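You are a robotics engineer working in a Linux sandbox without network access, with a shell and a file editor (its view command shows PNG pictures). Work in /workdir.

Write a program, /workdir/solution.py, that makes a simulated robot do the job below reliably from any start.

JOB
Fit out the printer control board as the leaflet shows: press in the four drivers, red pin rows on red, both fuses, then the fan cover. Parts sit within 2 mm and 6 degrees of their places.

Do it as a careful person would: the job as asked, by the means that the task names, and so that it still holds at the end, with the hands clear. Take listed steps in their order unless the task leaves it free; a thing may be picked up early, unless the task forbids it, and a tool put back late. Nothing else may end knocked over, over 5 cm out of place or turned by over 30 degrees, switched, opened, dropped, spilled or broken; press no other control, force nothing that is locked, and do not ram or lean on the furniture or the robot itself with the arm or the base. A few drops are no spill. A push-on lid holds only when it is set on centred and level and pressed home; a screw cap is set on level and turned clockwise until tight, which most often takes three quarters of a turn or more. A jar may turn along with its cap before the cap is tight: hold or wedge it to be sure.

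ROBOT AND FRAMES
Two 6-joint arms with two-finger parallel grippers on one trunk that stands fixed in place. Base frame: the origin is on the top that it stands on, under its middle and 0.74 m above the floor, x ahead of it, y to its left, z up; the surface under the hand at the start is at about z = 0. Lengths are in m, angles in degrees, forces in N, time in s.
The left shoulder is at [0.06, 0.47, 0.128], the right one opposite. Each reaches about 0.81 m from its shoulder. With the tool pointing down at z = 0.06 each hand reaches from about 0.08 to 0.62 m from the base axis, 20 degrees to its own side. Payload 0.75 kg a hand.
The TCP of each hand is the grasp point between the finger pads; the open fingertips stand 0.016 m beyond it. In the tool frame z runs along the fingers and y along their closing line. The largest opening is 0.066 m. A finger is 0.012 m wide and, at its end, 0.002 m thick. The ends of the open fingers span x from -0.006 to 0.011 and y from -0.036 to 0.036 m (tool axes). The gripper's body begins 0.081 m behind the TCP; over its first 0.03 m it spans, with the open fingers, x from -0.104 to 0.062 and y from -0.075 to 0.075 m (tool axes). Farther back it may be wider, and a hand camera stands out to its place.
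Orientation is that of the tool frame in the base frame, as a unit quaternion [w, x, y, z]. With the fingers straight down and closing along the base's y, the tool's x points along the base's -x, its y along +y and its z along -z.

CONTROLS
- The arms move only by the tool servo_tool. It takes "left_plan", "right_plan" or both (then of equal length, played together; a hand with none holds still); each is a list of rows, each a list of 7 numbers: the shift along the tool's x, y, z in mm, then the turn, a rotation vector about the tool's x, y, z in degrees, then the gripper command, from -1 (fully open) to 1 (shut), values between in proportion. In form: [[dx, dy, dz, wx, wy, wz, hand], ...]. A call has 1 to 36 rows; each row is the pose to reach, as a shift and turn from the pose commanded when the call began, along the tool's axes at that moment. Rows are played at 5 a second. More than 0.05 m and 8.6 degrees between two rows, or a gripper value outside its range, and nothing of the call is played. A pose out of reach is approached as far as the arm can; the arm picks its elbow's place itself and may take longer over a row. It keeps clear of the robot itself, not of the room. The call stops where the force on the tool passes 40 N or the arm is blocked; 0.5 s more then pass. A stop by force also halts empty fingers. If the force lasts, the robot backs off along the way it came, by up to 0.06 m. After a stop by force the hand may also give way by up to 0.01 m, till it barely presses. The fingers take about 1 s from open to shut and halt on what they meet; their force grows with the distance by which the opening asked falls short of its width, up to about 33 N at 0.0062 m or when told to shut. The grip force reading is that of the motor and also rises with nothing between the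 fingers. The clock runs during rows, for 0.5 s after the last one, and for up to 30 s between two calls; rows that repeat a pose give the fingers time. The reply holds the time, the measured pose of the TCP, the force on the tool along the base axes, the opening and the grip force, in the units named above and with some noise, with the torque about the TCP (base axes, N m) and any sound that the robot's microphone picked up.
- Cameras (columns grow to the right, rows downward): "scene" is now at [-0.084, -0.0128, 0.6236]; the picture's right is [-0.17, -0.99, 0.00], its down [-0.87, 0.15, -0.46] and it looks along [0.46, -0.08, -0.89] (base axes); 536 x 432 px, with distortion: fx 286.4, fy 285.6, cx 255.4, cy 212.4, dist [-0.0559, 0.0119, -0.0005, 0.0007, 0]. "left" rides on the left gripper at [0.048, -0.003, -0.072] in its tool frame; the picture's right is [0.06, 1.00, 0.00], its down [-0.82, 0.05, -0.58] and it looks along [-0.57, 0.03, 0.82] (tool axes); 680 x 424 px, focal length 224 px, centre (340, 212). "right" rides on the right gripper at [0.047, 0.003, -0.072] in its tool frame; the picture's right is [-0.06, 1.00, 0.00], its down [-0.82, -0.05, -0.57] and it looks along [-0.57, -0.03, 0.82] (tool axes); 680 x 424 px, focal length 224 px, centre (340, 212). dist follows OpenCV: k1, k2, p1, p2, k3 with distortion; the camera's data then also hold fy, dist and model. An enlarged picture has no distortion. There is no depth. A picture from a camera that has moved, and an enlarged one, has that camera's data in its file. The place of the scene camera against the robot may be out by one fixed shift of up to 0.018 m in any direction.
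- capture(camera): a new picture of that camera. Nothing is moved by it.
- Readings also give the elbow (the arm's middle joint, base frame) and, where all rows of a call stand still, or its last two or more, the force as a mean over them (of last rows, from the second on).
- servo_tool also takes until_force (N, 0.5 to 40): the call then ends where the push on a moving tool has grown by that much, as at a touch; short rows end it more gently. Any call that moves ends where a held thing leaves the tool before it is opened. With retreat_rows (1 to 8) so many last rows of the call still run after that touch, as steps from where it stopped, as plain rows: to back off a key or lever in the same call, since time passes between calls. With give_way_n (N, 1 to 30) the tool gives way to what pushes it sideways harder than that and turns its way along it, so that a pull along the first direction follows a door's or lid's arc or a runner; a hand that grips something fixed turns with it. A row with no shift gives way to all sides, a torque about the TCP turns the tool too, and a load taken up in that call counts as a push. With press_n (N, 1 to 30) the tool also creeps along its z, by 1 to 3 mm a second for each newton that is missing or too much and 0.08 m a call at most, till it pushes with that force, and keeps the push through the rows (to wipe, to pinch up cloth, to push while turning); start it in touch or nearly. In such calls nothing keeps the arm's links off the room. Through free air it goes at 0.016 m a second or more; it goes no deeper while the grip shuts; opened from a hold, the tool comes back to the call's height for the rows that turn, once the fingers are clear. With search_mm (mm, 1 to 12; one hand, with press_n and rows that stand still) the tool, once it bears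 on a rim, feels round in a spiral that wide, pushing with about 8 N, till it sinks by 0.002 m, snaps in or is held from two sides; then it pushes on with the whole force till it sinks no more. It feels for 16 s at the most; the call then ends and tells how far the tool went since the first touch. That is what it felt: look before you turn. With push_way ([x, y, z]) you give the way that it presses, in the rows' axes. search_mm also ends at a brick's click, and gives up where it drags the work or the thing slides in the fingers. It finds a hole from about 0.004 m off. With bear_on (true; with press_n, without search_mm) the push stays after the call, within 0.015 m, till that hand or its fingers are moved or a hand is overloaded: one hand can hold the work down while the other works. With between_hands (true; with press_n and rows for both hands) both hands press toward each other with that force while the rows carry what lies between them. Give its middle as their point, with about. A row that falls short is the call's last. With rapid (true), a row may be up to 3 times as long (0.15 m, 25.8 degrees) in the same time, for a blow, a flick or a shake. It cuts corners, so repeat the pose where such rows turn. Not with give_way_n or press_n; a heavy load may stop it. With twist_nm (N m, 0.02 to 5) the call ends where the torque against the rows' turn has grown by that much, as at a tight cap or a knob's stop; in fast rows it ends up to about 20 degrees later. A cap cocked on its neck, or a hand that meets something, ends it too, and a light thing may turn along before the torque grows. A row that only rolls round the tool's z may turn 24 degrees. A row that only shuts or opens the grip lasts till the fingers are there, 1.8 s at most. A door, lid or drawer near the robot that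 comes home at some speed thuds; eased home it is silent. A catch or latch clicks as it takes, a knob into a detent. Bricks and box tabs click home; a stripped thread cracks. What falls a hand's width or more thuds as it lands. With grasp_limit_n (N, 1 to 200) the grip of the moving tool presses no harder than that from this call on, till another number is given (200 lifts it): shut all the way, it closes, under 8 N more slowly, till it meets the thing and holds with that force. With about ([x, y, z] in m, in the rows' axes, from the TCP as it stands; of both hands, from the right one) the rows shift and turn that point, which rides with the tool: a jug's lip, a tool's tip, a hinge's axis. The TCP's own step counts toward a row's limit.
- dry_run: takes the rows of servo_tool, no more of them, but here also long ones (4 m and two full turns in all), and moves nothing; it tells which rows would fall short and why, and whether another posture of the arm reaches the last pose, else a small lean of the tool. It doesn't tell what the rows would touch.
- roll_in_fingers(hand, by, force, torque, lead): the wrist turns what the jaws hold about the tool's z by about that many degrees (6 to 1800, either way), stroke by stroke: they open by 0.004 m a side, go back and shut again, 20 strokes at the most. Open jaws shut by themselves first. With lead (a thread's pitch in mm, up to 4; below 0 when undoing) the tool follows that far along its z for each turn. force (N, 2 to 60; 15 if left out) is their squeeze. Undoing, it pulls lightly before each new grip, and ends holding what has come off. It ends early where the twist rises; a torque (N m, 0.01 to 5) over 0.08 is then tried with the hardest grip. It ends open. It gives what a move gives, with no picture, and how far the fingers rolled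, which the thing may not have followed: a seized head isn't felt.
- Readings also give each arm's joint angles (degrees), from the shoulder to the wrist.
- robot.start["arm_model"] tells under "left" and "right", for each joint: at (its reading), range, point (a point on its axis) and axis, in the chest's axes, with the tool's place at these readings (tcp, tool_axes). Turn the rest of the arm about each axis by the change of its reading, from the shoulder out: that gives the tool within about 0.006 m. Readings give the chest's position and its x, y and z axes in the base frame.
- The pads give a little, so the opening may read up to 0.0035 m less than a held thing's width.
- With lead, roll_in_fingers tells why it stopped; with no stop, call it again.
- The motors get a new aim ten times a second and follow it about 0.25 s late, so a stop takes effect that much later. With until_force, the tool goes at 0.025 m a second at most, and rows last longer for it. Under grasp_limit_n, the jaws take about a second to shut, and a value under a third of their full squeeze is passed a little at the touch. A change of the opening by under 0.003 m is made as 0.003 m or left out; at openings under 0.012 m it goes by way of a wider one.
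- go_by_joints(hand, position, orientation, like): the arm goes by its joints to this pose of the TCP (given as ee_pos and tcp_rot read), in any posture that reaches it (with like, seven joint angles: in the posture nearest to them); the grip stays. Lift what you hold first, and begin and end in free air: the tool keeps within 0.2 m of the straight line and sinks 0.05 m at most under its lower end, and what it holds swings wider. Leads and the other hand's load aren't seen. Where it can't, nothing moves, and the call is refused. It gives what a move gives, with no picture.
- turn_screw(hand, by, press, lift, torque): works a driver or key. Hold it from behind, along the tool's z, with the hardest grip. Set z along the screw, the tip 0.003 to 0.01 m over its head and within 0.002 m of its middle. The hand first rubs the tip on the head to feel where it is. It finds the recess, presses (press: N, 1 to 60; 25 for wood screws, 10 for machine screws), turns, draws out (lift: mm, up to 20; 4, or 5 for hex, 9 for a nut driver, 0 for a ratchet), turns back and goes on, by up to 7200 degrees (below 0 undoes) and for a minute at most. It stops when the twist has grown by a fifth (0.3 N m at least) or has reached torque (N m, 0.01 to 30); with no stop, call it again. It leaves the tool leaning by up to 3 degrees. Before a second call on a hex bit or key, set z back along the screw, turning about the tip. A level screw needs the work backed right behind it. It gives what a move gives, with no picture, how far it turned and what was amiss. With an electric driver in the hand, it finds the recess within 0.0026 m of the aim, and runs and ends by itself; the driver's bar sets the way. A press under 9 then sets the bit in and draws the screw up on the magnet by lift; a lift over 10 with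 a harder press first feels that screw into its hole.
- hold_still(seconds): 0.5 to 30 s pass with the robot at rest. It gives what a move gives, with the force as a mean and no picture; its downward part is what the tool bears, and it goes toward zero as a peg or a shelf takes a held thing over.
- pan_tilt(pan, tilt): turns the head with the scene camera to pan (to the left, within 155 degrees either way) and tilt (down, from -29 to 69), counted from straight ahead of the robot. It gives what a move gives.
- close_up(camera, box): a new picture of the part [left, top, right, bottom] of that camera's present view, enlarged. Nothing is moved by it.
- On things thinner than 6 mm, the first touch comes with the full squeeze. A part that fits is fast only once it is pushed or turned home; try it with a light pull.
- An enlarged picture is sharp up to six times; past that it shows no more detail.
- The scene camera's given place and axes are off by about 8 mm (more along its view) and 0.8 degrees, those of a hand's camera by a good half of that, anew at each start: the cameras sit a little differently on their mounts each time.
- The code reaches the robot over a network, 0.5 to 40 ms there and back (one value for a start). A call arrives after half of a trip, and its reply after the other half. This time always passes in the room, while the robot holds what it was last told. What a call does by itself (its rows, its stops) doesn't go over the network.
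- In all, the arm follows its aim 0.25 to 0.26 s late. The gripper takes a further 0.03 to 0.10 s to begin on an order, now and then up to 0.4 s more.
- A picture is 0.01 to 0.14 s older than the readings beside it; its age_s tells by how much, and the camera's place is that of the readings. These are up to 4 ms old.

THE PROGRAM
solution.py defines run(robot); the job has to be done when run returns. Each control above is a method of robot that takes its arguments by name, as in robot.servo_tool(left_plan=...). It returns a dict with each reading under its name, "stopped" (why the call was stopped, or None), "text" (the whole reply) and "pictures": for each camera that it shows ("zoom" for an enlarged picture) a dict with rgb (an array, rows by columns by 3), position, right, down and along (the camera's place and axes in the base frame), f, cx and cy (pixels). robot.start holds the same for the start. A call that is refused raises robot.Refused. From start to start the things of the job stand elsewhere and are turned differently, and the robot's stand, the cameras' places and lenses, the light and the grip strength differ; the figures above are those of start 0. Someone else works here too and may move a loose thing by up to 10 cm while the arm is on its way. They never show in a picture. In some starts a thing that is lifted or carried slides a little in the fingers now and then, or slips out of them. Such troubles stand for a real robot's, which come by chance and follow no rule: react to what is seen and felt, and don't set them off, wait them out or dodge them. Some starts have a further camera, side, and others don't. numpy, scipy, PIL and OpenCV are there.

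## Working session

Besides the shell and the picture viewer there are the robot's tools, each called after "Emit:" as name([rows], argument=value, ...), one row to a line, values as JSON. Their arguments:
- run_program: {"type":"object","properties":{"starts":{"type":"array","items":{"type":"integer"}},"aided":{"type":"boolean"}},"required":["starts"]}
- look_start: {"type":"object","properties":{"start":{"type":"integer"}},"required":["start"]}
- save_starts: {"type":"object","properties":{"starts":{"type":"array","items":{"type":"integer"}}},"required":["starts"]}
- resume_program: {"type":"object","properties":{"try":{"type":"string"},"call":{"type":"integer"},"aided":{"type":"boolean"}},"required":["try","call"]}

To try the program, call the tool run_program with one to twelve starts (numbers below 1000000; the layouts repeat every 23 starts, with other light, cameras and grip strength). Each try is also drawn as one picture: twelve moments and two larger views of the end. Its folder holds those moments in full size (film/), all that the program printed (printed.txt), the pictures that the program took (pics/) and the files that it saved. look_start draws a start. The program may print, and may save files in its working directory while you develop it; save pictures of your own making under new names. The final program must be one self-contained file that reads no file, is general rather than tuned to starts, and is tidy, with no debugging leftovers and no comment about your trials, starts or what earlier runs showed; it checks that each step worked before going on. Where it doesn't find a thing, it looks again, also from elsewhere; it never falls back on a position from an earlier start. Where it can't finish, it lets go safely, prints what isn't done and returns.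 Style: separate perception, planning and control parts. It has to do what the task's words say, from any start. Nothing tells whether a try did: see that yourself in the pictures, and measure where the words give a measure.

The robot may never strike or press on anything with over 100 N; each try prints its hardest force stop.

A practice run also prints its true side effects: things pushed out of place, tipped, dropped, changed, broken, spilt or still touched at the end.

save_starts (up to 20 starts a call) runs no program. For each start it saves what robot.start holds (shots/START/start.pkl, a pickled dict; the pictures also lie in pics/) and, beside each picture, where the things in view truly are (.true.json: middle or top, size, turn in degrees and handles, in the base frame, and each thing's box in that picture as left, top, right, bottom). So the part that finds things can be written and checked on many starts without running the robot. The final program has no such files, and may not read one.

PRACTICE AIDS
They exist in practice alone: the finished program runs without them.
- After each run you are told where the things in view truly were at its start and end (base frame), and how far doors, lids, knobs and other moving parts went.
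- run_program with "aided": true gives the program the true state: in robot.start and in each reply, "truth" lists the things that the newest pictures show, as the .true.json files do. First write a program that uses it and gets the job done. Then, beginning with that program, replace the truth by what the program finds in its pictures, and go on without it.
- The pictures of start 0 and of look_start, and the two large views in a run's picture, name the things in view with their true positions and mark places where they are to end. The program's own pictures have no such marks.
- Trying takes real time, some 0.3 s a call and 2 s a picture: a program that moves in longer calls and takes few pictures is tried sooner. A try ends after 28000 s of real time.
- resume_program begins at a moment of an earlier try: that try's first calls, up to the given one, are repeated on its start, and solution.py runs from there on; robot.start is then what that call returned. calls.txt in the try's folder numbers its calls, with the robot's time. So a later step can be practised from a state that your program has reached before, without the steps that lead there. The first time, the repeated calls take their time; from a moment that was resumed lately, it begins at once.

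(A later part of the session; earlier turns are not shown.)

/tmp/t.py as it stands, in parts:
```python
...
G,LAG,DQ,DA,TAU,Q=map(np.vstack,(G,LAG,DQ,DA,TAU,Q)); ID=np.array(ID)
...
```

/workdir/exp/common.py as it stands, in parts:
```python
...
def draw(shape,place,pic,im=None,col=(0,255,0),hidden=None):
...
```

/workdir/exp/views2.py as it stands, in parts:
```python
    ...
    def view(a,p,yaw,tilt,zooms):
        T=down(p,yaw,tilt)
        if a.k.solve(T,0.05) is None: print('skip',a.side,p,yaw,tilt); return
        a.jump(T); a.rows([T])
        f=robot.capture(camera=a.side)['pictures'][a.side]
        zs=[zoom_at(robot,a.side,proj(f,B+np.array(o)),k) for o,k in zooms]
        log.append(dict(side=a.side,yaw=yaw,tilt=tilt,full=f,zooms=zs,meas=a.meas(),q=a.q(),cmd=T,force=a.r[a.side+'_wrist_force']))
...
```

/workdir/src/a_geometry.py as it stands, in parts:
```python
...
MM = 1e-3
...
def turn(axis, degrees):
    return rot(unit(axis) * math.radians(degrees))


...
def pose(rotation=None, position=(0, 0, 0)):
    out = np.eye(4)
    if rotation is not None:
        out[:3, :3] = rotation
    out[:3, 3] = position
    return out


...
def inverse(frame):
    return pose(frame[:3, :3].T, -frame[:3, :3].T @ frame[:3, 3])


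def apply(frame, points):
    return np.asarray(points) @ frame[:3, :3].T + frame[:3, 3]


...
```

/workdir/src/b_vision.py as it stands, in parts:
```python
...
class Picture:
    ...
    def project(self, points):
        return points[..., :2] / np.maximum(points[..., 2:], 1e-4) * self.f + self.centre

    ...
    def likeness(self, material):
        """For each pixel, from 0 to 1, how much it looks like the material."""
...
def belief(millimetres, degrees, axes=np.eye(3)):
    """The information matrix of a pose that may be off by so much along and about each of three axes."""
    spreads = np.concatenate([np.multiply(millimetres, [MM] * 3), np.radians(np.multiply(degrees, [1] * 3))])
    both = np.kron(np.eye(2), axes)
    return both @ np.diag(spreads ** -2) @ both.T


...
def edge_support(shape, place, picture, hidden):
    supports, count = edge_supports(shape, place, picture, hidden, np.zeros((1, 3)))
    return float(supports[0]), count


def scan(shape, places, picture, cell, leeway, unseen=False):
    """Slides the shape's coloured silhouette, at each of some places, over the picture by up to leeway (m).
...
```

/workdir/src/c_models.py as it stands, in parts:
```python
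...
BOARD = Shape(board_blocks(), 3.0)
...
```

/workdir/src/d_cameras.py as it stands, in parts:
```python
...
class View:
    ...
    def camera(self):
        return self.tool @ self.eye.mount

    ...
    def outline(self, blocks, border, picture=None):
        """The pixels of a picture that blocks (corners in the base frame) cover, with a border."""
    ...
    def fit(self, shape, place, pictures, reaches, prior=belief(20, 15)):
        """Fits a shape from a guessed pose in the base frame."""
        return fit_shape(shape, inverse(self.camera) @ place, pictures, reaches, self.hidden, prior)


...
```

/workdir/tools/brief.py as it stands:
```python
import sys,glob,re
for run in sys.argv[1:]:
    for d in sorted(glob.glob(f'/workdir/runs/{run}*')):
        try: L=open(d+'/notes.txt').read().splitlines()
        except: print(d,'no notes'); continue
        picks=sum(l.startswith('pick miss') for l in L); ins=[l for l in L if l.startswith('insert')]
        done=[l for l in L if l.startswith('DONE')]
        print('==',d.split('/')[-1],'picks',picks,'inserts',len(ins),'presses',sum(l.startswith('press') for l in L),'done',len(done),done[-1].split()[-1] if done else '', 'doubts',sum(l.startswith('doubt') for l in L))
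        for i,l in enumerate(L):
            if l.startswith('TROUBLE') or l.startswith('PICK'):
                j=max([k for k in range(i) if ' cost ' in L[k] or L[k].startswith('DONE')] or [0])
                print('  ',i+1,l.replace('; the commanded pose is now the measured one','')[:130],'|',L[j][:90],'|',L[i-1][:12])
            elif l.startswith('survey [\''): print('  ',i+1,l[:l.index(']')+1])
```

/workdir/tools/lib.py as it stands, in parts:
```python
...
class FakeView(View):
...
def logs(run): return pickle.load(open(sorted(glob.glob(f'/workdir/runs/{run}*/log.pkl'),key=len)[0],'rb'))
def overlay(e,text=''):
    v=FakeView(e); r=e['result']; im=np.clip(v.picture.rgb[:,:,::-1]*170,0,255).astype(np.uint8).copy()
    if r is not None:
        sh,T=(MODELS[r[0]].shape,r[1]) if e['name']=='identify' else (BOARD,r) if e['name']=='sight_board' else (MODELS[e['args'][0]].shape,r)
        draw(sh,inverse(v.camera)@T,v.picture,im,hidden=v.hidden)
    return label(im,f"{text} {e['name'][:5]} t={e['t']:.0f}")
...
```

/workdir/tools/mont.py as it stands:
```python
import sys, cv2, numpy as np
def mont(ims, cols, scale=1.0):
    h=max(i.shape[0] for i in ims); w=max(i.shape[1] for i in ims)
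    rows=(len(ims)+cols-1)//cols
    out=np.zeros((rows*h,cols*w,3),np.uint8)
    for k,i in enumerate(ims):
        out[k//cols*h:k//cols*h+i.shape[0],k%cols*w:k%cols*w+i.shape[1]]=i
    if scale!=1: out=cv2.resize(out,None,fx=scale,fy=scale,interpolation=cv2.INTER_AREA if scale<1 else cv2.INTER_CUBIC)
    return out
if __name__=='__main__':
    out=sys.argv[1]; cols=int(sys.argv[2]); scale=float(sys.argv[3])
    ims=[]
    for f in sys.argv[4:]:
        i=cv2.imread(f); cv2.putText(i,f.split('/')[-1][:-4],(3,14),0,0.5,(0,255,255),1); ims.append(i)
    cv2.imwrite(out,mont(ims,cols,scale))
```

Emit:
run_program(starts=[11,14,15,16,17])

```text
start 11: the program ran to its end; ended at 1591 s after 1529 calls; force stops 0; side effects: none; picture: runs/043_start11/film.png
truly, at the start (base frame, m): white motor driver middle [0.443, 0.037, 0.008], turned -15.0 degrees; white motor driver middle [0.332, -0.248, 0.008], turned 2.0 degrees; purple motor driver middle [0.18, -0.122, 0.008], turned -105.0 degrees; green motor driver middle [0.312, -0.16, 0.008], turned -14.0 degrees; red blade fuse middle [0.421, -0.217, 0.002], turned -106.0 degrees; blue blade fuse middle [0.205, -0.056, 0.002], turned 33.0 degrees; fan cover middle [0.129, 0.017, 0.024], turned -105.0 degrees; fuse holder middle [0.235, -0.148, 0.006], turned -90.0 degrees; control board leaflet middle [0.597, 0.115, 0.133], turned -86.0 degrees; yellow air duct middle [0.364, 0.281, 0.011], turned -90.0 degrees; green air duct middle [0.42, 0.291, 0.011], turned -90.0 degrees; fan shroud middle [0.39, 0.36, 0.023], turned -90.0 degrees; carriage front plate middle [0.27, 0.375, 0.014], turned -90.0 degrees; hot end middle [0.403, 0.425, 0.011], turned -90.0 degrees
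truly, at the end (base frame, m): red blade fuse middle [0.276, 0.065, 0.022], turned 91.0 degrees; blue blade fuse middle [0.276, 0.025, 0.022], turned 90.0 degrees; fan cover middle [0.328, 0.02, 0.034], turned 90.0 degrees; carriage front plate middle [0.27, 0.375, 0.014], turned -90.0 degrees; wheel spacer middle [0.217, 0.499, 0.005], turned 90.0 degrees; fan shroud middle [0.39, 0.36, 0.023], turned -90.0 degrees; hot end middle [0.403, 0.425, 0.011], turned -90.0 degrees; wheel spacer middle [0.217, 0.543, 0.005], turned 90.0 degrees; carriage back plate middle [0.31, 0.565, 0.027], turned -90.0 degrees; hot end clamp middle [0.425, 0.49, 0.013], turned -90.0 degrees; yellow air duct middle [0.364, 0.281, 0.011], turned -90.0 degrees; wheel spacer middle [0.217, 0.587, 0.005], turned 90.0 degrees; green air duct middle [0.42, 0.291, 0.011], turned -90.0 degrees; hot end fan middle [0.425, 0.565, 0.005], turned -90.0 degrees; wheel spacer middle [0.217, 0.631, 0.005], turned 90.0 degrees; fan guard middle [0.425, 0.637, 0.004], turned -90.0 degrees
Looking again: the red fuse does not go in
Looking again: the red fuse does not go in
All parts are pressed home.

start 14: the program ran to its end; ended at 2195 s after 1973 calls; force stops 0; side effects: none; picture: runs/043_start14/film.png
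truly, at the start (base frame, m): white motor driver middle [0.279, -0.215, 0.008], turned 95.0 degrees; white motor driver middle [0.425, -0.19, 0.008], turned 66.0 degrees; purple motor driver middle [0.326, 0.165, 0.008], turned 35.0 degrees; green motor driver middle [0.42, -0.073, 0.008], turned -56.0 degrees; red blade fuse middle [0.183, -0.073, 0.002], turned 162.0 degrees; blue blade fuse middle [0.431, 0.092, 0.002], turned -48.0 degrees; fan cover middle [0.128, 0.133, 0.024], turned -66.0 degrees; yellow air duct middle [0.364, 0.281, 0.011], turned -90.0 degrees; green air duct middle [0.42, 0.291, 0.011], turned -90.0 degrees; fan shroud middle [0.39, 0.36, 0.023], turned -90.0 degrees; fuse holder middle [0.235, -0.148, 0.006], turned -90.0 degrees; carriage front plate middle [0.27, 0.375, 0.014], turned -90.0 degrees; hot end middle [0.403, 0.425, 0.011], turned -90.0 degrees; control board leaflet middle [0.608, -0.034, 0.133], turned -88.0 degrees; hot end clamp middle [0.425, 0.49, 0.013], turned -90.0 degrees; wheel spacer middle [0.217, 0.499, 0.005], turned 90.0 degrees
truly, at the end (base frame, m): white motor driver middle [0.328, 0.068, 0.025], turned -91.0 degrees; white motor driver middle [0.328, 0.036, 0.025], turned -91.0 degrees; purple motor driver middle [0.328, 0.004, 0.025], turned -90.0 degrees; green motor driver middle [0.328, -0.028, 0.025], turned -90.0 degrees; red blade fuse middle [0.276, 0.065, 0.022], turned -90.0 degrees; blue blade fuse middle [0.249, -0.302, 0.002], turned 31.0 degrees; fan cover middle [0.128, 0.133, 0.024], turned -66.0 degrees; carriage front plate middle [0.27, 0.375, 0.014], turned -90.0 degrees; wheel spacer middle [0.217, 0.499, 0.005], turned 90.0 degrees; fan shroud middle [0.39, 0.36, 0.023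], turned -90.0 degrees; hot end middle [0.403, 0.425, 0.011], turned -90.0 degrees; wheel spacer middle [0.217, 0.543, 0.005], turned 90.0 degrees; carriage back plate middle [0.31, 0.565, 0.027], turned -90.0 degrees; yellow air duct middle [0.364, 0.281, 0.011], turned -90.0 degrees; hot end clamp middle [0.425, 0.49, 0.013], turned -90.0 degrees; wheel spacer middle [0.217, 0.587, 0.005], turned 90.0 degrees
Looking again: the blue fuse does not go in
Looking again: the blue fuse does not go in
Looking again: the blue fuse does not go in
Looking again: the blue fuse is not where it was
Looking again: the blue fuse is not where it was
Looking again: the blue fuse is not where it was
Looking again: the blue fuse is not where it was
Not done: 15 A fuse, fan cover

start 15: the program ran to its end; ended at 266 s after 225 calls; force stops 0; side effects: none; picture: runs/043_start15/film.png
truly, at the start (base frame, m): purple motor driver middle [0.431, 0.014, 0.008], turned -170.0 degrees; green motor driver middle [0.238, -0.263, 0.008], turned -72.0 degrees; red blade fuse middle [0.328, -0.175, 0.002], turned -99.0 degrees; fan cover middle [0.304, 0.179, 0.024], turned -7.0 degrees; fuse holder middle [0.235, -0.148, 0.006], turned -90.0 degrees; yellow air duct middle [0.364, 0.281, 0.011], turned -90.0 degrees; control board leaflet middle [0.578, -0.083, 0.133], turned -87.0 degrees; green air duct middle [0.42, 0.291, 0.011], turned -90.0 degrees; fan shroud middle [0.39, 0.36, 0.023], turned -90.0 degrees; carriage front plate middle [0.27, 0.375, 0.014], turned -90.0 degrees; hot end middle [0.403, 0.425, 0.011], turned -90.0 degrees
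truly, at the end (base frame, m): white motor driver middle [0.085, -0.079, 0.008], turned -68.0 degrees; white motor driver middle [0.189, 0.098, 0.008], turned 112.0 degrees; purple motor driver middle [0.431, 0.014, 0.008], turned -170.0 degrees; green motor driver middle [0.238, -0.263, 0.008], turned -72.0 degrees; red blade fuse middle [0.328, -0.175, 0.002], turned -99.0 degrees; blue blade fuse middle [0.174, -0.014, 0.002], turned -10.0 degrees; fan cover middle [0.304, 0.179, 0.024], turned -7.0 degrees; carriage front plate middle [0.27, 0.375, 0.014], turned -90.0 degrees; hot end middle [0.403, 0.425, 0.011], turned -90.0 degrees; fan shroud middle [0.39, 0.36, 0.023], turned -90.0 degrees; carriage back plate middle [0.31, 0.565, 0.027], turned -90.0 degrees; hot end clamp middle [0.425, 0.49, 0.013], turned -90.0 degrees; yellow air duct middle [0.364, 0.281, 0.011], turned -90.0 degrees; green air duct middle [0.42, 0.291, 0.011], turned -90.0 degrees; hot end fan middle [0.425, 0.565, 0.005], turned -90.0 degrees; fan guard middle [0.425, 0.637, 0.004], turned -90.0 degrees
Looking again: the board was not found
Looking again: the board was not found
Looking again: the board was not found
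Looking again: the board was not found
Looking again: the board was not found
Looking again: the board was not found
Looking again: the board was not found
Not done: driver X, driver Y, driver Z, driver E, 10 A fuse, 15 A fuse, fan cover

start 16: the program ran to its end; ended at 1070 s after 932 calls; force stops 0; side effects: none; picture: runs/043_start16/film.png
truly, at the start (base frame, m): white motor driver middle [0.327, -0.183, 0.008], turned 49.0 degrees; green motor driver middle [0.392, -0.094, 0.008], turned -134.0 degrees; red blade fuse middle [0.216, 0.141, 0.002], turned -121.0 degrees; blue blade fuse middle [0.416, -0.152, 0.002], turned -83.0 degrees; fan cover middle [0.401, 0.163, 0.024], turned 166.0 degrees; fuse holder middle [0.235, -0.148, 0.006], turned -90.0 degrees; yellow air duct middle [0.364, 0.281, 0.011], turned -90.0 degrees; green air duct middle [0.42, 0.291, 0.011], turned -90.0 degrees; control board leaflet middle [0.622, 0.022, 0.133], turned -88.0 degrees; fan shroud middle [0.39, 0.36, 0.023], turned -90.0 degrees; carriage front plate middle [0.27, 0.375, 0.014], turned -90.0 degrees; hot end middle [0.403, 0.425, 0.011], turned -90.0 degrees; hot end clamp middle [0.425, 0.49, 0.013], turned -90.0 degrees; wheel spacer middle [0.217, 0.499, 0.005], turned 90.0 degrees
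truly, at the end (base frame, m): red blade fuse middle [0.276, 0.065, 0.022], turned 90.0 degrees; blue blade fuse middle [0.276, 0.025, 0.022], turned 90.0 degrees; fan cover middle [0.328, 0.02, 0.034], turned 90.0 degrees; carriage front plate middle [0.27, 0.375, 0.014], turned -90.0 degrees; fan shroud middle [0.39, 0.36, 0.023], turned -90.0 degrees; hot end middle [0.403, 0.425, 0.011], turned -90.0 degrees; carriage back plate middle [0.31, 0.565, 0.027], turned -90.0 degrees; yellow air duct middle [0.364, 0.281, 0.011], turned -90.0 degrees; green air duct middle [0.42, 0.291, 0.011], turned -90.0 degrees; hot end fan middle [0.425, 0.565, 0.005], turned -90.0 degrees; fan guard middle [0.425, 0.637, 0.004], turned -90.0 degrees; fuse holder middle [0.235, -0.148, 0.006], turned -90.0 degrees; print head leaflet middle [0.618, 0.565, 0.133], turned -90.0 degrees
Looking again: the fan cover is not where it was
All parts are pressed home.

start 17: the program ran to its end; ended at 1034 s after 978 calls; force stops 0; side effects: none; picture: runs/043_start17/film.png
truly, at the start (base frame, m): white motor driver middle [0.44, -0.105, 0.008], turned -72.0 degrees; purple motor driver middle [0.432, -0.032, 0.008], turned -136.0 degrees; green motor driver middle [0.308, -0.265, 0.008], turned 13.0 degrees; blue blade fuse middle [0.314, -0.165, 0.002], turned -23.0 degrees; fan cover middle [0.358, 0.131, 0.024], turned 1.0 degrees; yellow air duct middle [0.364, 0.231, 0.011], turned -90.0 degrees; green air duct middle [0.42, 0.241, 0.011], turned -90.0 degrees; fuse holder middle [0.235, -0.198, 0.006], turned -90.0 degrees; fan shroud middle [0.39, 0.31, 0.023], turned -90.0 degrees; control board leaflet middle [0.602, -0.09, 0.133], turned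 -83.0 degrees; carriage front plate middle [0.27, 0.325, 0.014], turned -90.0 degrees; hot end middle [0.403, 0.375, 0.011], turned -90.0 degrees; hot end clamp middle [0.425, 0.44, 0.013], turned -90.0 degrees
truly, at the end (base frame, m): white motor driver middle [0.328, 0.018, 0.025], turned -91.0 degrees; white motor driver middle [0.328, -0.014, 0.025], turned -90.0 degrees; purple motor driver middle [0.328, -0.046, 0.025], turned -90.0 degrees; green motor driver middle [0.328, -0.078, 0.025], turned -90.0 degrees; red blade fuse middle [0.276, 0.015, 0.022], turned 90.0 degrees; blue blade fuse middle [0.276, -0.025, 0.022], turned 90.0 degrees; fan cover middle [0.328, -0.03, 0.034], turned 90.0 degrees; carriage front plate middle [0.27, 0.325, 0.014], turned -90.0 degrees; carriage back plate middle [0.31, 0.515, 0.027], turned -90.0 degrees; hot end middle [0.403, 0.375, 0.011], turned -90.0 degrees; hot end clamp middle [0.425, 0.44, 0.013], turned -90.0 degrees; fan shroud middle [0.39, 0.31, 0.023], turned -90.0 degrees; hot end fan middle [0.425, 0.515, 0.005], turned -90.0 degrees; yellow air duct middle [0.364, 0.231, 0.011], turned -90.0 degrees; green air duct middle [0.42, 0.241, 0.011], turned -90.0 degrees; fan guard middle [0.425, 0.587, 0.004], turned -90.0 degrees
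All parts are pressed home.
```

```bash
cd /workdir; sed -n '/^def sight_board/,/^class Calibration/p' src/d_cameras.py; sed -n '/^TABLE_TINT/,/    def edges/p' src/b_vision.py; python3 - <<'EOF'
exec(open('/workdir/tools/lib.py').read())
L=logs('043_start15'); print([(e['name'][:3],round(e['t']),e['result'] is not None) for e in L][:14], L[0]['white'])
f=sorted(glob.glob('/workdir/runs/043_start15/pics/*.png')); print(len(f),[x.split('/')[-1] for x in f[:12]])
ims=[overlay(e,str(i)) for i,e in enumerate(L[:6])]
cv2.imwrite('v/a.png',mont(ims,3,0.7))
EOF
```

```text
def sight_board(view, guess, leeway, yaws=(-4, 0, 4)):
    """The fit of the board within leeway (m) of a guessed pose, turned by any of these yaws; or None."""
    picture = view.enlarge(apply(guess, BOARD.corners), leeway)
    places = [inverse(view.camera) @ guess @ pose(turn(Z, yaw)) for yaw in yaws]
    ranked = scan(BOARD, places, picture, 2 * MM, leeway, view.outline(view.fingers, 0, picture))
    fits = [view.fit(BOARD, view.camera @ place, [picture], (8, 6, 4, 3, 2, 1.5, 1), belief(40, 8))
            for _, place in ranked[:2 + len(yaws) // 12]]
    best = max(fits, key=lambda fit: fit.quality * fit.count, default=None)
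    if best is None or best.quality < 0.5 or best.count < 120:
        return None
    return view.fit(BOARD, view.camera @ best.place, [picture], (1, 0.6, 0.5))


def search_board(view):
    """Looks for the board at the dark patches of the table. Returns its fit or None."""
    cell = 5 * MM
    grid = np.stack(np.meshgrid(np.arange(0.1, 0.55, cell), np.arange(-0.35, 0.35, cell), [0.0], indexing="ij"), -1)
    pixels, shown = view.pixels(grid[:, :, 0])
    dark, blue, table = (sample(view.picture.likeness(name), pixels) * shown for name in ("dark", "blue", "table"))
    score = ndimage.uniform_filter(dark + 0.5 * blue - 2 * table, 19) + 1.5 * ndimage.uniform_filter(table, 55)
    peaks = np.argwhere(score == ndimage.maximum_filter(score, 19))
    for peak in sorted(peaks, key=lambda peak: -score[tuple(peak)])[:3]:
        fit = sight_board(view, pose(None, grid[tuple(peak)][0]), 45 * MM, range(0, 360, 10))
        if fit:
            return fit
    return None


class Calibration:
TABLE_TINT = np.array([1.0, 0.83, 0.60], np.float32)    # the wood under white light

# name: hue, its tolerance (degrees), ranges of saturation and of brightness (the table's is 1)
MATERIALS = {
    "table": (33, 14, (0.27, 0.62), (0.13, 3.0)),
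    "red": (0, 14, (0.42, 1.1), (0.13, 3.0)),
    "blue": (219, 17, (0.42, 1.1), (0.20, 3.0)),
    "green": (132, 28, (0.33, 1.1), (0.13, 3.0)),
    "purple": (275, 28, (0.28, 1.1), (0.14, 3.0)),
    "white": (0, 999, (-1.0, 0.21), (0.33, 3.0)),
    "metal": (0, 999, (-1.0, 0.23), (0.20, 3.0)),
    "gold": (45, 14, (0.60, 1.1), (0.15, 3.0)),
    "dark": (0, 999, (-1.0, 1.1), (-1.0, 0.40)),
    "finger": (0, 999, (-1.0, 1.1), (-1.0, 0.42)),
}
MATERIAL_INDEX = {name: i for i, name in enumerate(MATERIALS)}


def soft_within(values, low, high, softness):
    return np.clip(np.minimum(values - low, high - values) / softness + 0.5, 0, 1)


class Picture:
    """A picture of a hand camera; white holds the channel values of white that is as bright as the table."""

    def __init__(self, data, white):
        self.rgb = data["rgb"].astype(np.float32) / white
        self.f = data["f"]
        self.centre = np.array([data["cx"], data["cy"]]) - 0.5
        self.size = np.array(self.rgb.shape[1::-1])
        self._maps = {}
        self._hsv = None

    def project(self, points):
        return points[..., :2] / np.maximum(points[..., 2:], 1e-4) * self.f + self.centre

    def rays(self, pixels):
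        flat = (np.asarray(pixels, float) - self.centre) / self.f
        return np.concatenate([flat, np.ones_like(flat[..., :1])], axis=-1)

    def holds(self, pixels, margin=0):
        return np.all((pixels >= margin) & (pixels <= self.size - 1 - margin), axis=-1)

    def likeness(self, material):
        """For each pixel, from 0 to 1, how much it looks like the material."""
        if material not in self._maps:
            if self._hsv is None:
                self._hsv = cv2.split(cv2.cvtColor(cv2.GaussianBlur(self.rgb, (0, 0), 0.7) + 0.015, cv2.COLOR_RGB2HSV))
            hue, saturation, value = self._hsv
            centre, tolerance, saturations, values = MATERIALS[material]
            self._maps[material] = (soft_within((hue - centre + 180) % 360 - 180, -tolerance, tolerance, 10)
                                    * soft_within(saturation, *saturations, 0.10)
                                    * soft_within(value, *values, 0.08)).astype(np.float32)
        return self._maps[material]

    def edges(self, blur=1.5):
[('sig', 14, False), ('sig', 14, False), ('sig', 14, False), ('sig', 18, False), ('sig', 18, False), ('sig', 18, False), ('sig', 24, False), ('sig', 24, False), ('sig', 24, False), ('sig', 28, False), ('sig', 28, False), ('sig', 28, False), ('sig', 35, False), ('sig', 35, False)] [162.   154.22 145.  ]
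143 ['000_left.png', '000_right.png', '000_scene.png', '012_right.png', '013_zoom.png', '014_zoom.png', '015_zoom.png', '017_right.png', '018_zoom.png', '019_zoom.png', '021_zoom.png', '024_right.png']
```

View /workdir/v/a.png

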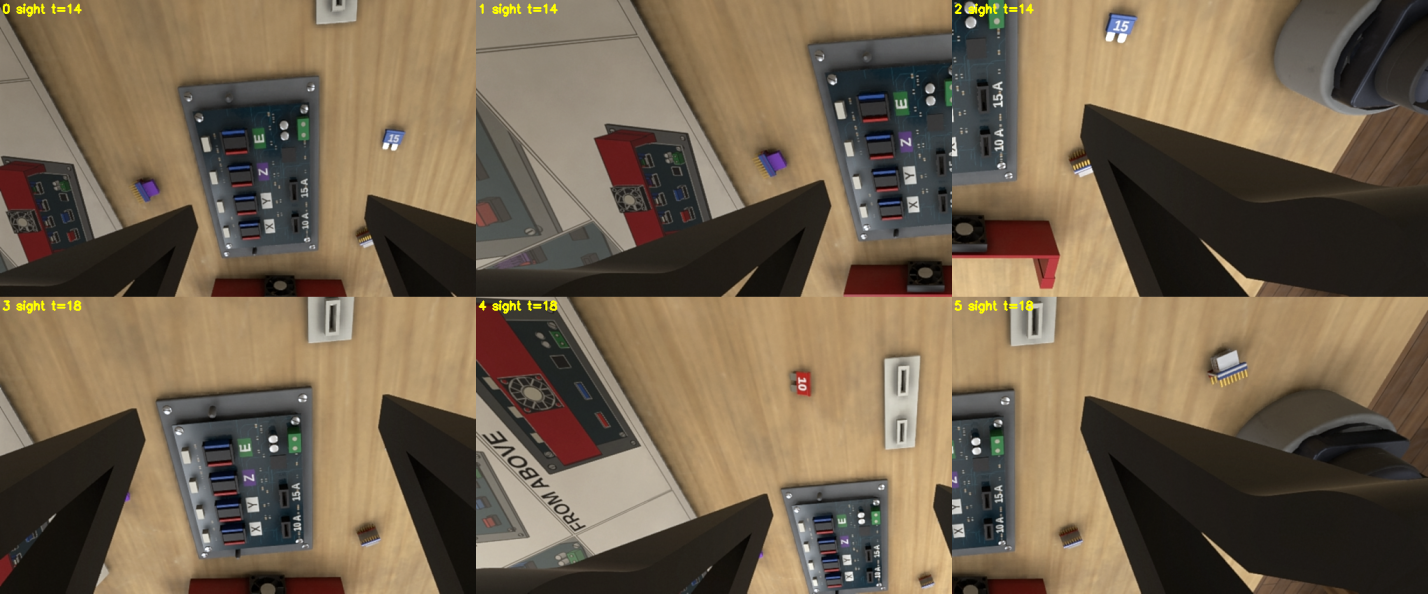

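```bash
cd /workdir && sed -n '/^def scan/,$p' src/b_vision.py; python3 - <<'EOF'
exec(open('/workdir/tools/lib.py').read())
L=logs('043_start15'); ims=[]
for i in (0,3):
    e=L[i]; view=FakeView(e); guess,leeway,yaws=e['args']; picture=view.picture
    places = [inverse(view.camera) @ guess @ pose(turn(Z, yaw)) for yaw in yaws]
    ranked = scan(BOARD, places, picture, 2 * MM, leeway, view.outline(view.fingers, 0, picture))
    fits = [view.fit(BOARD, view.camera @ place, [picture], (8, 6, 4, 3, 2, 1.5, 1), belief(40, 8)) for _, place in ranked[:5]]
    for (s,p),f in zip(ranked,fits):
        P=view.camera@f.place; Q=view.camera@p
        print(i,round(s),Q[:3,3]*1000,round(math.degrees(math.atan2(Q[1,0],Q[0,0]))),'->',P[:3,3]*1000,round(f.quality,2),f.count,round(edge_support(BOARD,f.place,picture,view.hidden)[0],2))
    best=max(fits,key=lambda f:f.quality*f.count)
    ims.append(draw(BOARD,best.place,picture,hidden=view.hidden))
    ims.append((np.dstack([picture.likeness(n) for n in ('metal','table','dark')])*255).astype(np.uint8))
    h,s,v=picture._hsv; px=picture.project(apply(best.place,np.array([[57,0,3.5],[-57,0,3.5],[-20,85,3.5],[-20,-85,3.5],[-20,25,10.6]])*MM)).astype(int)
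    print([(round(float(h[y,x])),round(float(s[y,x]),2),round(float(v[y,x]),2)) for x,y in px])
cv2.imwrite('v/a.png',mont(ims,2,0.8))
EOF
```

```text
def scan(shape, places, picture, cell, leeway, unseen=False):
    """Slides the shape's coloured silhouette, at each of some places, over the picture by up to leeway (m).

    Returns (score, place) pairs, the best first. A score is the area (mm^2) that fits less that which does not;
    unseen pixels count for nothing.
    """
    depth = apply(places[0], shape.middle)[2]
    zoom = min(depth / (cell * picture.f), 1.0)
    pad = int((leeway + 2 * shape.radius) * picture.f * zoom / depth) + 2
    size = np.maximum(np.round(picture.size * zoom).astype(int), 1)
    zoom = size / picture.size
    gains = {}
    for material in set(shape.materials) - {"dark"}:
        gain = picture.likeness(material) - 0.35 - 0.25 * picture.likeness("table") + 0.2 * picture.likeness("dark")
        gain = np.where(unseen, np.float32(0), gain)
        gains[MATERIAL_INDEX[material]] = np.pad(cv2.resize(gain, tuple(size), interpolation=cv2.INTER_AREA), pad)
    slack = int(leeway * picture.f * zoom[0] / depth) + 1
    results = []
    for place in places:
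        corners = (picture.project(apply(place, shape.corners)) + 0.5) * zoom - 0.5
        low = np.maximum(np.floor(corners.min(0)).astype(int), slack - pad)
        high = np.minimum(np.ceil(corners.max(0)).astype(int) + 1, size + pad - slack)
        if np.any(high <= low):
            continue
        grid = np.stack(np.meshgrid(np.arange(low[0], high[0]), np.arange(low[1], high[1])), axis=-1)
        kinds = shape.kinds[shape.cast(place, picture.rays((grid.reshape(-1, 2) + 0.5) / zoom - 0.5))[1]]
        window = tuple(slice(low[i] + pad - slack, high[i] + pad + slack) for i in (1, 0))
        total = sum(cv2.matchTemplate(gain[window], (kinds == kind).reshape(grid.shape[:2]).astype(np.float32),
                                      cv2.TM_CCORR) for kind, gain in gains.items())
        row, column = np.unravel_index(total.argmax(), total.shape)
        middle = apply(place, shape.middle)
        moved = picture.rays(picture.project(middle) + (np.array([column, row]) - slack) / zoom) * middle[2]
        area = (middle[2] / (picture.f * zoom[0] * MM)) ** 2
        results.append((float(total[row, column]) * area, shifted(place, moved - middle)))
    return sorted(results, key=lambda result: -result[0])

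0 1983 [320.89  31.33  21.73] 0 -> [319.86  40.39   0.29] 0.23 158 0.43
0 1428 [322.98  32.84  22.88] 180 -> [319.98  35.77   0.49] 0.22 139 0.14
0 1207 [309.01  33.69  22.88] 10 -> [310.02  32.34  20.1 ] 0.05 36 0.23
0 1059 [328.87  30.85  21.73] -10 -> [328.08  34.33   5.08] 0.09 59 0.15
0 1006 [367.11  33.45  25.15] 120 -> [363.57  28.56  29.34] 0.07 37 0.01
[(216, 0.04, 0.53), (221, 0.03, 0.49), (34, 0.38, 0.75), (199, 0.56, 0.25), (199, 0.13, 0.42)]
3 1771 [355.09  -4.07   2.3 ] -90 -> [353.66  -6.17   4.74] 0.16 77 0.16
3 1641 [355.09  -4.07   2.3 ] 90 -> [353.4   -8.09   7.48] 0.18 105 0.2
3 1521 [361.36   0.48   5.78] 100 -> [361.97  -0.96   2.45] 0.09 46 0.09
3 1515 [322.62  22.42  19.7 ] 0 -> [322.58  18.06  22.65] 0.2 138 0.28
3 1447 [357.47   2.35   6.94] -80 -> [352.15  -6.93  10.01] 0.11 54 0.14
[(35, 0.36, 1.11), (210, 0.04, 0.53), (35, 0.39, 0.71), (157, 0.01, 0.58), (201, 0.27, 0.39)]
```

View /workdir/v/a.png

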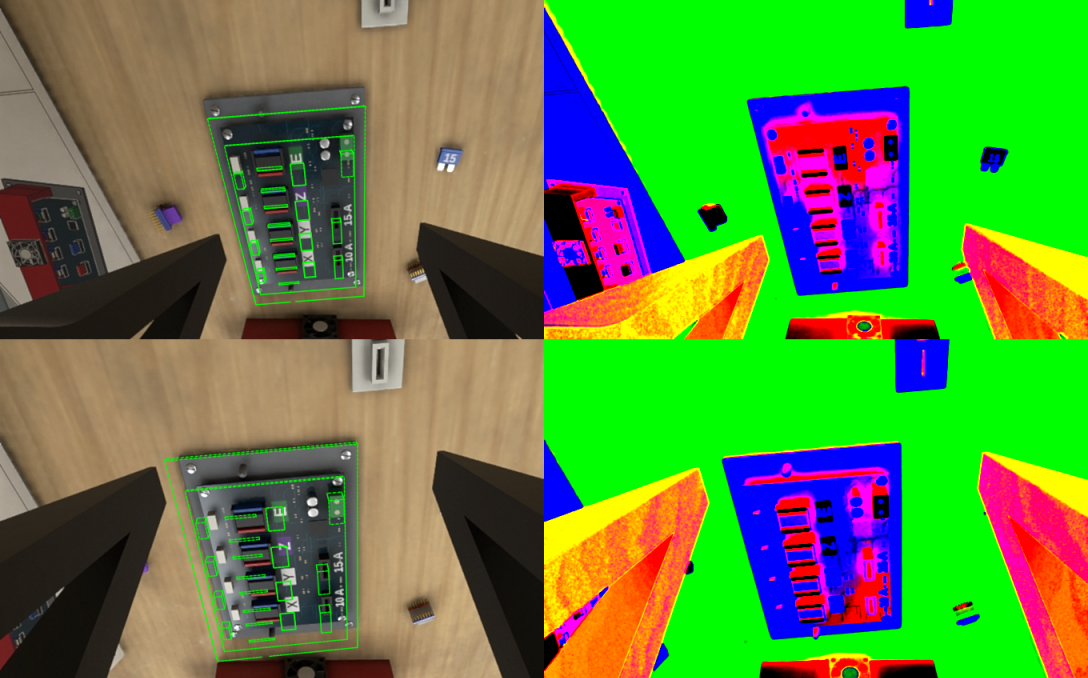

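```bash
cd /workdir && python3 tools/brief.py 043 | cut -c1-200 | grep -v "board was"; grep -n "^insert\|^stands\|^after\|TROUBLE\|blF.* cost\|^press\|^take\|^board" runs/043_start14/notes.txt | sed -n '/blF.* cost/,$p' | cut -c1-150 | awk '!/board/ || NR<8' | head -32; grep -n "^insert\|^stands\|^after\|TROUBLE\|reF.* cost\|^press\|^take" runs/043_start11/notes.txt | sed -n '/reF.* cost/,$p' | cut -c1-150 | head -26
```

```text
== 043_start11 picks 18 inserts 22 presses 9 done 7 1581.1 doubts 0
   163 TROUBLE 839.4 the red fuse does not go in | reF(418,-215,2.2;-16,87) right grip0 tilt 55->-32 to SEAT cost 3.74 | insert [ 0. 
   210 TROUBLE 1090.4 the red fuse does not go in | reF(329,-380,2.2;-100,87) right grip0 tilt 55->-32 to SEAT cost 3.74 | insert [ 0. 
== 043_start14 picks 23 inserts 29 presses 6 done 5 815.9 doubts 3
   189 TROUBLE 989.9 the blue fuse does not go in | blF(251,-300,2.2;140,87) right grip0 tilt 55->-32 to SEAT cost 3.74 | insert [ 0. 
   236 TROUBLE 1241.3 the blue fuse does not go in | blF(401,-189,2.2;-80,87) right grip0 tilt 55->-32 to SEAT cost 3.74 | insert [ 0. 
   283 TROUBLE 1479.8 the blue fuse does not go in | blF(331,-381,2.2;100,87) right grip0 tilt 55->-32 to SEAT cost 3.74 | insert [ 0. 
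   319 TROUBLE 1702.4 the blue fuse is not where it was | blF(401,-190,2.2;0,87) right grip0 tilt 55->-32 to SEAT cost 3.74 | after [ 1.81
   332 TROUBLE 1870.2 the blue fuse is not where it was | blF(252,-300,2.2;121,87) right grip0 tilt 55->-32 to SEAT cost 3.74 | blF(252,-300
   365 TROUBLE 2063.3 the blue fuse is not where it was | blF(400,-190,2.2;120,87) right grip0 tilt 55->-32 to SEAT cost 3.74 | after [ 1.09
   377 TROUBLE 2184.0 the blue fuse is not where it was | blF(251,-299,2.2;120,87) right grip0 tilt 55->-32 to SEAT cost 3.74 | blF(251,-299
== 043_start15 picks 0 inserts 0 presses 0 done 0  doubts 0
== 043_start16 picks 13 inserts 7 presses 9 done 7 1060.4 doubts 1
   161 TROUBLE 889.8 the fan cover is not where it was | faC(399,162,24.0;12,90) left grip0 tilt 34->-56 to faC(150,140,29.0;0,0) cost 2.38 | faC(399,162,
== 043_start17 picks 13 inserts 11 presses 9 done 7 1024.5 doubts 0
145:blF(437,92,2.2;-138,87) right grip0 tilt 31->31 to blF(250,-300,2.2;140,87) cost 5.51
147:take 0.804 [0.76 0.77 0.8 ] [ 0.04 -0.1  -0.73] [-0.19  0.17 -0.08]
153:blF(251,-300,2.2;140,87) right grip0 tilt 55->-32 to SEAT cost 3.74
155:take 0.684 [0.08 0.08 0.68] [ 0.35  0.35 -0.93] [-0.01  0.02  0.12]
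160:board 0.68 474 [0.68 0.28 0.42] [-0.05  0.3  -0.04]
162:board 0.62 343 [0.57 0.31 0.42] [-0.    0.15 -0.02]
163:insert [0. 0. 0.] 0.555 [0.5  0.41 7.55] [0.49 0.28 7.36] [0.34 0.12 6.06] None
168:insert [0. 0. 0.] 0.474 [0.38 0.18 8.5 ] [0.33 0.12 8.21] [0.39 0.04 7.3 ] None
173:insert [1.2 0.  0. ] 0.415 [1.56 0.53 8.51] [1.53 0.43 8.32] [1.46 0.39 6.92] None
178:insert [-1.2  0.   0. ] 0.858 [-1.28  1.61  8.73] [-1.26  1.54  8.63] [-1.22  1.42  8.66] None
183:insert [0. 1. 0.] 1.237 [1.29 0.71 7.59] [1.23 0.61 7.39] [0.95 0.57 6.39] None
188:insert [ 0. -1.  0.] 0.117 [0.3  0.34 7.78] [0.49 0.32 7.49] [0.42 0.25 6.39] None
189:TROUBLE 989.9 the blue fuse does not go in
192:blF(254,-300,2.2;142,87) right grip0 tilt 1->1 to blF(400,-190,2.2;-80,87) cost 4.97
194:take 0.76 [0.72 0.76 0.72] [-0.01  0.4  -0.28] [-0.02  0.01  0.41]
200:blF(401,-189,2.2;-80,87) right grip0 tilt 55->-32 to SEAT cost 3.74
202:take 0.587 [0.08 0.08 0.59] [-0.01  0.11 -1.28] [-0.04 -0.03  0.11]
210:insert [0. 0. 0.] 0.102 [0.82 0.61 7.11] [0.86 0.47 7.  ] [0.8  0.31 5.42] None
215:insert [0. 0. 0.] 1.172 [1.19 0.67 6.96] [1.46 0.58 7.06] [1.23 0.45 5.76] None
220:insert [1.2 0.  0. ] 0.246 [1.46 0.49 7.02] [1.44 0.48 6.73] [1.41 0.53 5.35] None
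225:insert [-1.2  0.   0. ] 0.588 [0.23 0.53 7.24] [0.19 0.33 6.94] [0.09 0.62 5.56] None
230:insert [0. 1. 0.] 0.763 [0.33 0.92 7.2 ] [0.3  0.72 6.91] [0.45 0.77 5.24] None
235:insert [ 0. -1.  0.] 0.294 [0.24 0.62 8.15] [0.21 0.52 7.86] [0.18 0.58 6.28] None
236:TROUBLE 1241.3 the blue fuse does not go in
239:blF(402,-189,2.2;-80,87) right grip0 tilt 1->1 to blF(330,-380,2.2;100,87) cost 4.97
241:take 0.74 [0.74 0.74 0.73] [-0.11  0.07 -0.83] [ 0.17  0.01 -0.06]
247:blF(331,-381,2.2;100,87) right grip0 tilt 55->-32 to SEAT cost 3.74
249:take 0.75 [0.33 0.33 0.75] [-0.02 -0.   -0.59] [-0.02  0.02  0.08]
257:insert [0. 0. 0.] 0.419 [0.7  0.54 7.89] [0.66 0.42 7.7 ] [0.67 0.24 6.32] None
262:insert [0. 0. 0.] 0.178 [0.39 0.52 8.1 ] [0.45 0.42 7.63] [0.32 0.49 5.84] None
267:insert [1.2 0.  0. ] 0.416 [1.37 0.5  7.84] [1.33 0.38 7.63] [1.49 0.13 5.66] None
272:insert [-1.2  0.   0. ] 0.219 [-0.96  0.83  8.49] [-0.96  0.73  8.49] [-0.96  0.69  8.5 ] None
127:reF(418,-215,2.2;-16,87) right grip0 tilt 55->-32 to SEAT cost 3.74
129:take 0.636 [0.05 0.04 0.64] [-0.06 -0.38 -2.17] [-0.01 -0.03 -0.05]
137:insert [0. 0. 0.] 0.292 [ 0.08 -0.47  9.16] [ 0.07 -0.43  7.47] [ 0.69 -0.16  6.76] None
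142:insert [0. 0. 0.] 0.211 [-0.22 -0.04  8.7 ] [-0.07  0.    8.37] [ 0.06 -0.06  6.74] None
147:insert [1.2 0.  0. ] 0.273 [ 0.39 -0.6   8.34] [ 0.46 -0.38  7.63] [ 0.32 -0.44  6.02] None
152:insert [-1.2  0.   0. ] 0.978 [-2.68 -0.68  9.17] [-2.69 -0.7   9.18] [-2.58 -0.73  9.18] None
157:insert [0. 1. 0.] 0.172 [ 0.36 -0.31  8.4 ] [ 0.47 -0.18  7.56] [ 0.45 -0.36  6.23] None
162:insert [ 0. -1.  0.] 1.219 [-1.04 -0.87  6.48] [-1.03 -0.86  6.46] [-0.99 -0.85  5.34] None
163:TROUBLE 839.4 the red fuse does not go in
166:reF(420,-216,2.2;164,87) right grip0 tilt 1->1 to reF(330,-380,2.2;-100,87) cost 4.97
168:take 0.545 [0.33 0.5  0.55] [ 0.56 -0.02 -0.67] [ 0.06 -0.04 -0.65]
174:reF(329,-380,2.2;-100,87) right grip0 tilt 55->-32 to SEAT cost 3.74
176:take 0.771 [0.06 0.07 0.77] [ 0.36  0.05 -2.02] [-0.   -0.05  0.06]
184:insert [0. 0. 0.] 0.2 [-0.01  0.42  8.34] [-0.06  0.4   8.11] [-0.02  0.3   7.06] None
189:insert [0. 0. 0.] 0.666 [0.59 0.24 8.32] [0.46 0.4  8.01] [0.53 0.32 6.1 ] None
194:insert [1.2 0.  0. ] 0.394 [0.99 0.46 8.04] [0.84 0.44 7.81] [0.87 0.27 6.34] None
199:insert [-1.2  0.   0. ] 0.252 [0.09 0.41 7.96] [0.09 0.44 7.86] [0.09 0.53 6.01] None
204:insert [0. 1. 0.] 0.657 [-0.12  1.86  7.1 ] [0.09 1.6  6.99] [0.16 1.6  5.71] None
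209:insert [ 0. -1.  0.] 0.113 [-0.21  1.52  7.06] [-0.22  1.54  7.04] [-0.17  1.55  6.54] None
210:TROUBLE 1090.4 the red fuse does not go in
213:reF(332,-384,2.2;82,87) right grip0 tilt 1->1 to reF(360,-200,2.2;-60,87) cost 4.97
215:take 0.576 [0.49 0.56 0.58] [ 0.29  0.58 -0.61] [ 0.06 -0.02  0.2 ]
221:reF(361,-199,2.2;-60,87) right grip0 tilt 55->-32 to SEAT cost 3.77
223:take 0.788 [0.06 0.06 0.79] [-0.11 -0.23 -1.78] [-0.02  0.    0.14]
231:insert [0. 0. 0.] 0.355 [-0.07 -0.1   7.68] [ 0.03 -0.14  7.45] [-0.05 -0.12  5.89] None
236:insert [0. 0. 0.] 0.237 [-0.14 -0.34  7.74] [-0.1  -0.33  7.61] [-0.21 -0.35  5.86] None
```

```bash
cd /workdir; ls; wc -l src/*; ls runs | tail -5; cat build.sh
```

```text
__pycache__
build.sh
data
dev
exp
pics
runs
shots
solution.py
src
start0
tools
v
   160 src/a_geometry.py
   306 src/b_vision.py
   169 src/c_models.py
   204 src/d_cameras.py
   340 src/e_scene.py
   288 src/f_planning.py
   218 src/h_control.py
   445 src/i_job.py
  2130 total
043_start11
043_start14
043_start15
043_start16
043_start17
#!/bin/bash
cd /workdir
if [ $# -eq 0 ]; then cat src/[a-y]_*.py > solution.py; else cat src/[a-y]_*.py exp/common.py "$@" > solution.py; fi
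python3 -m py_compile solution.py && wc -l solution.py
```

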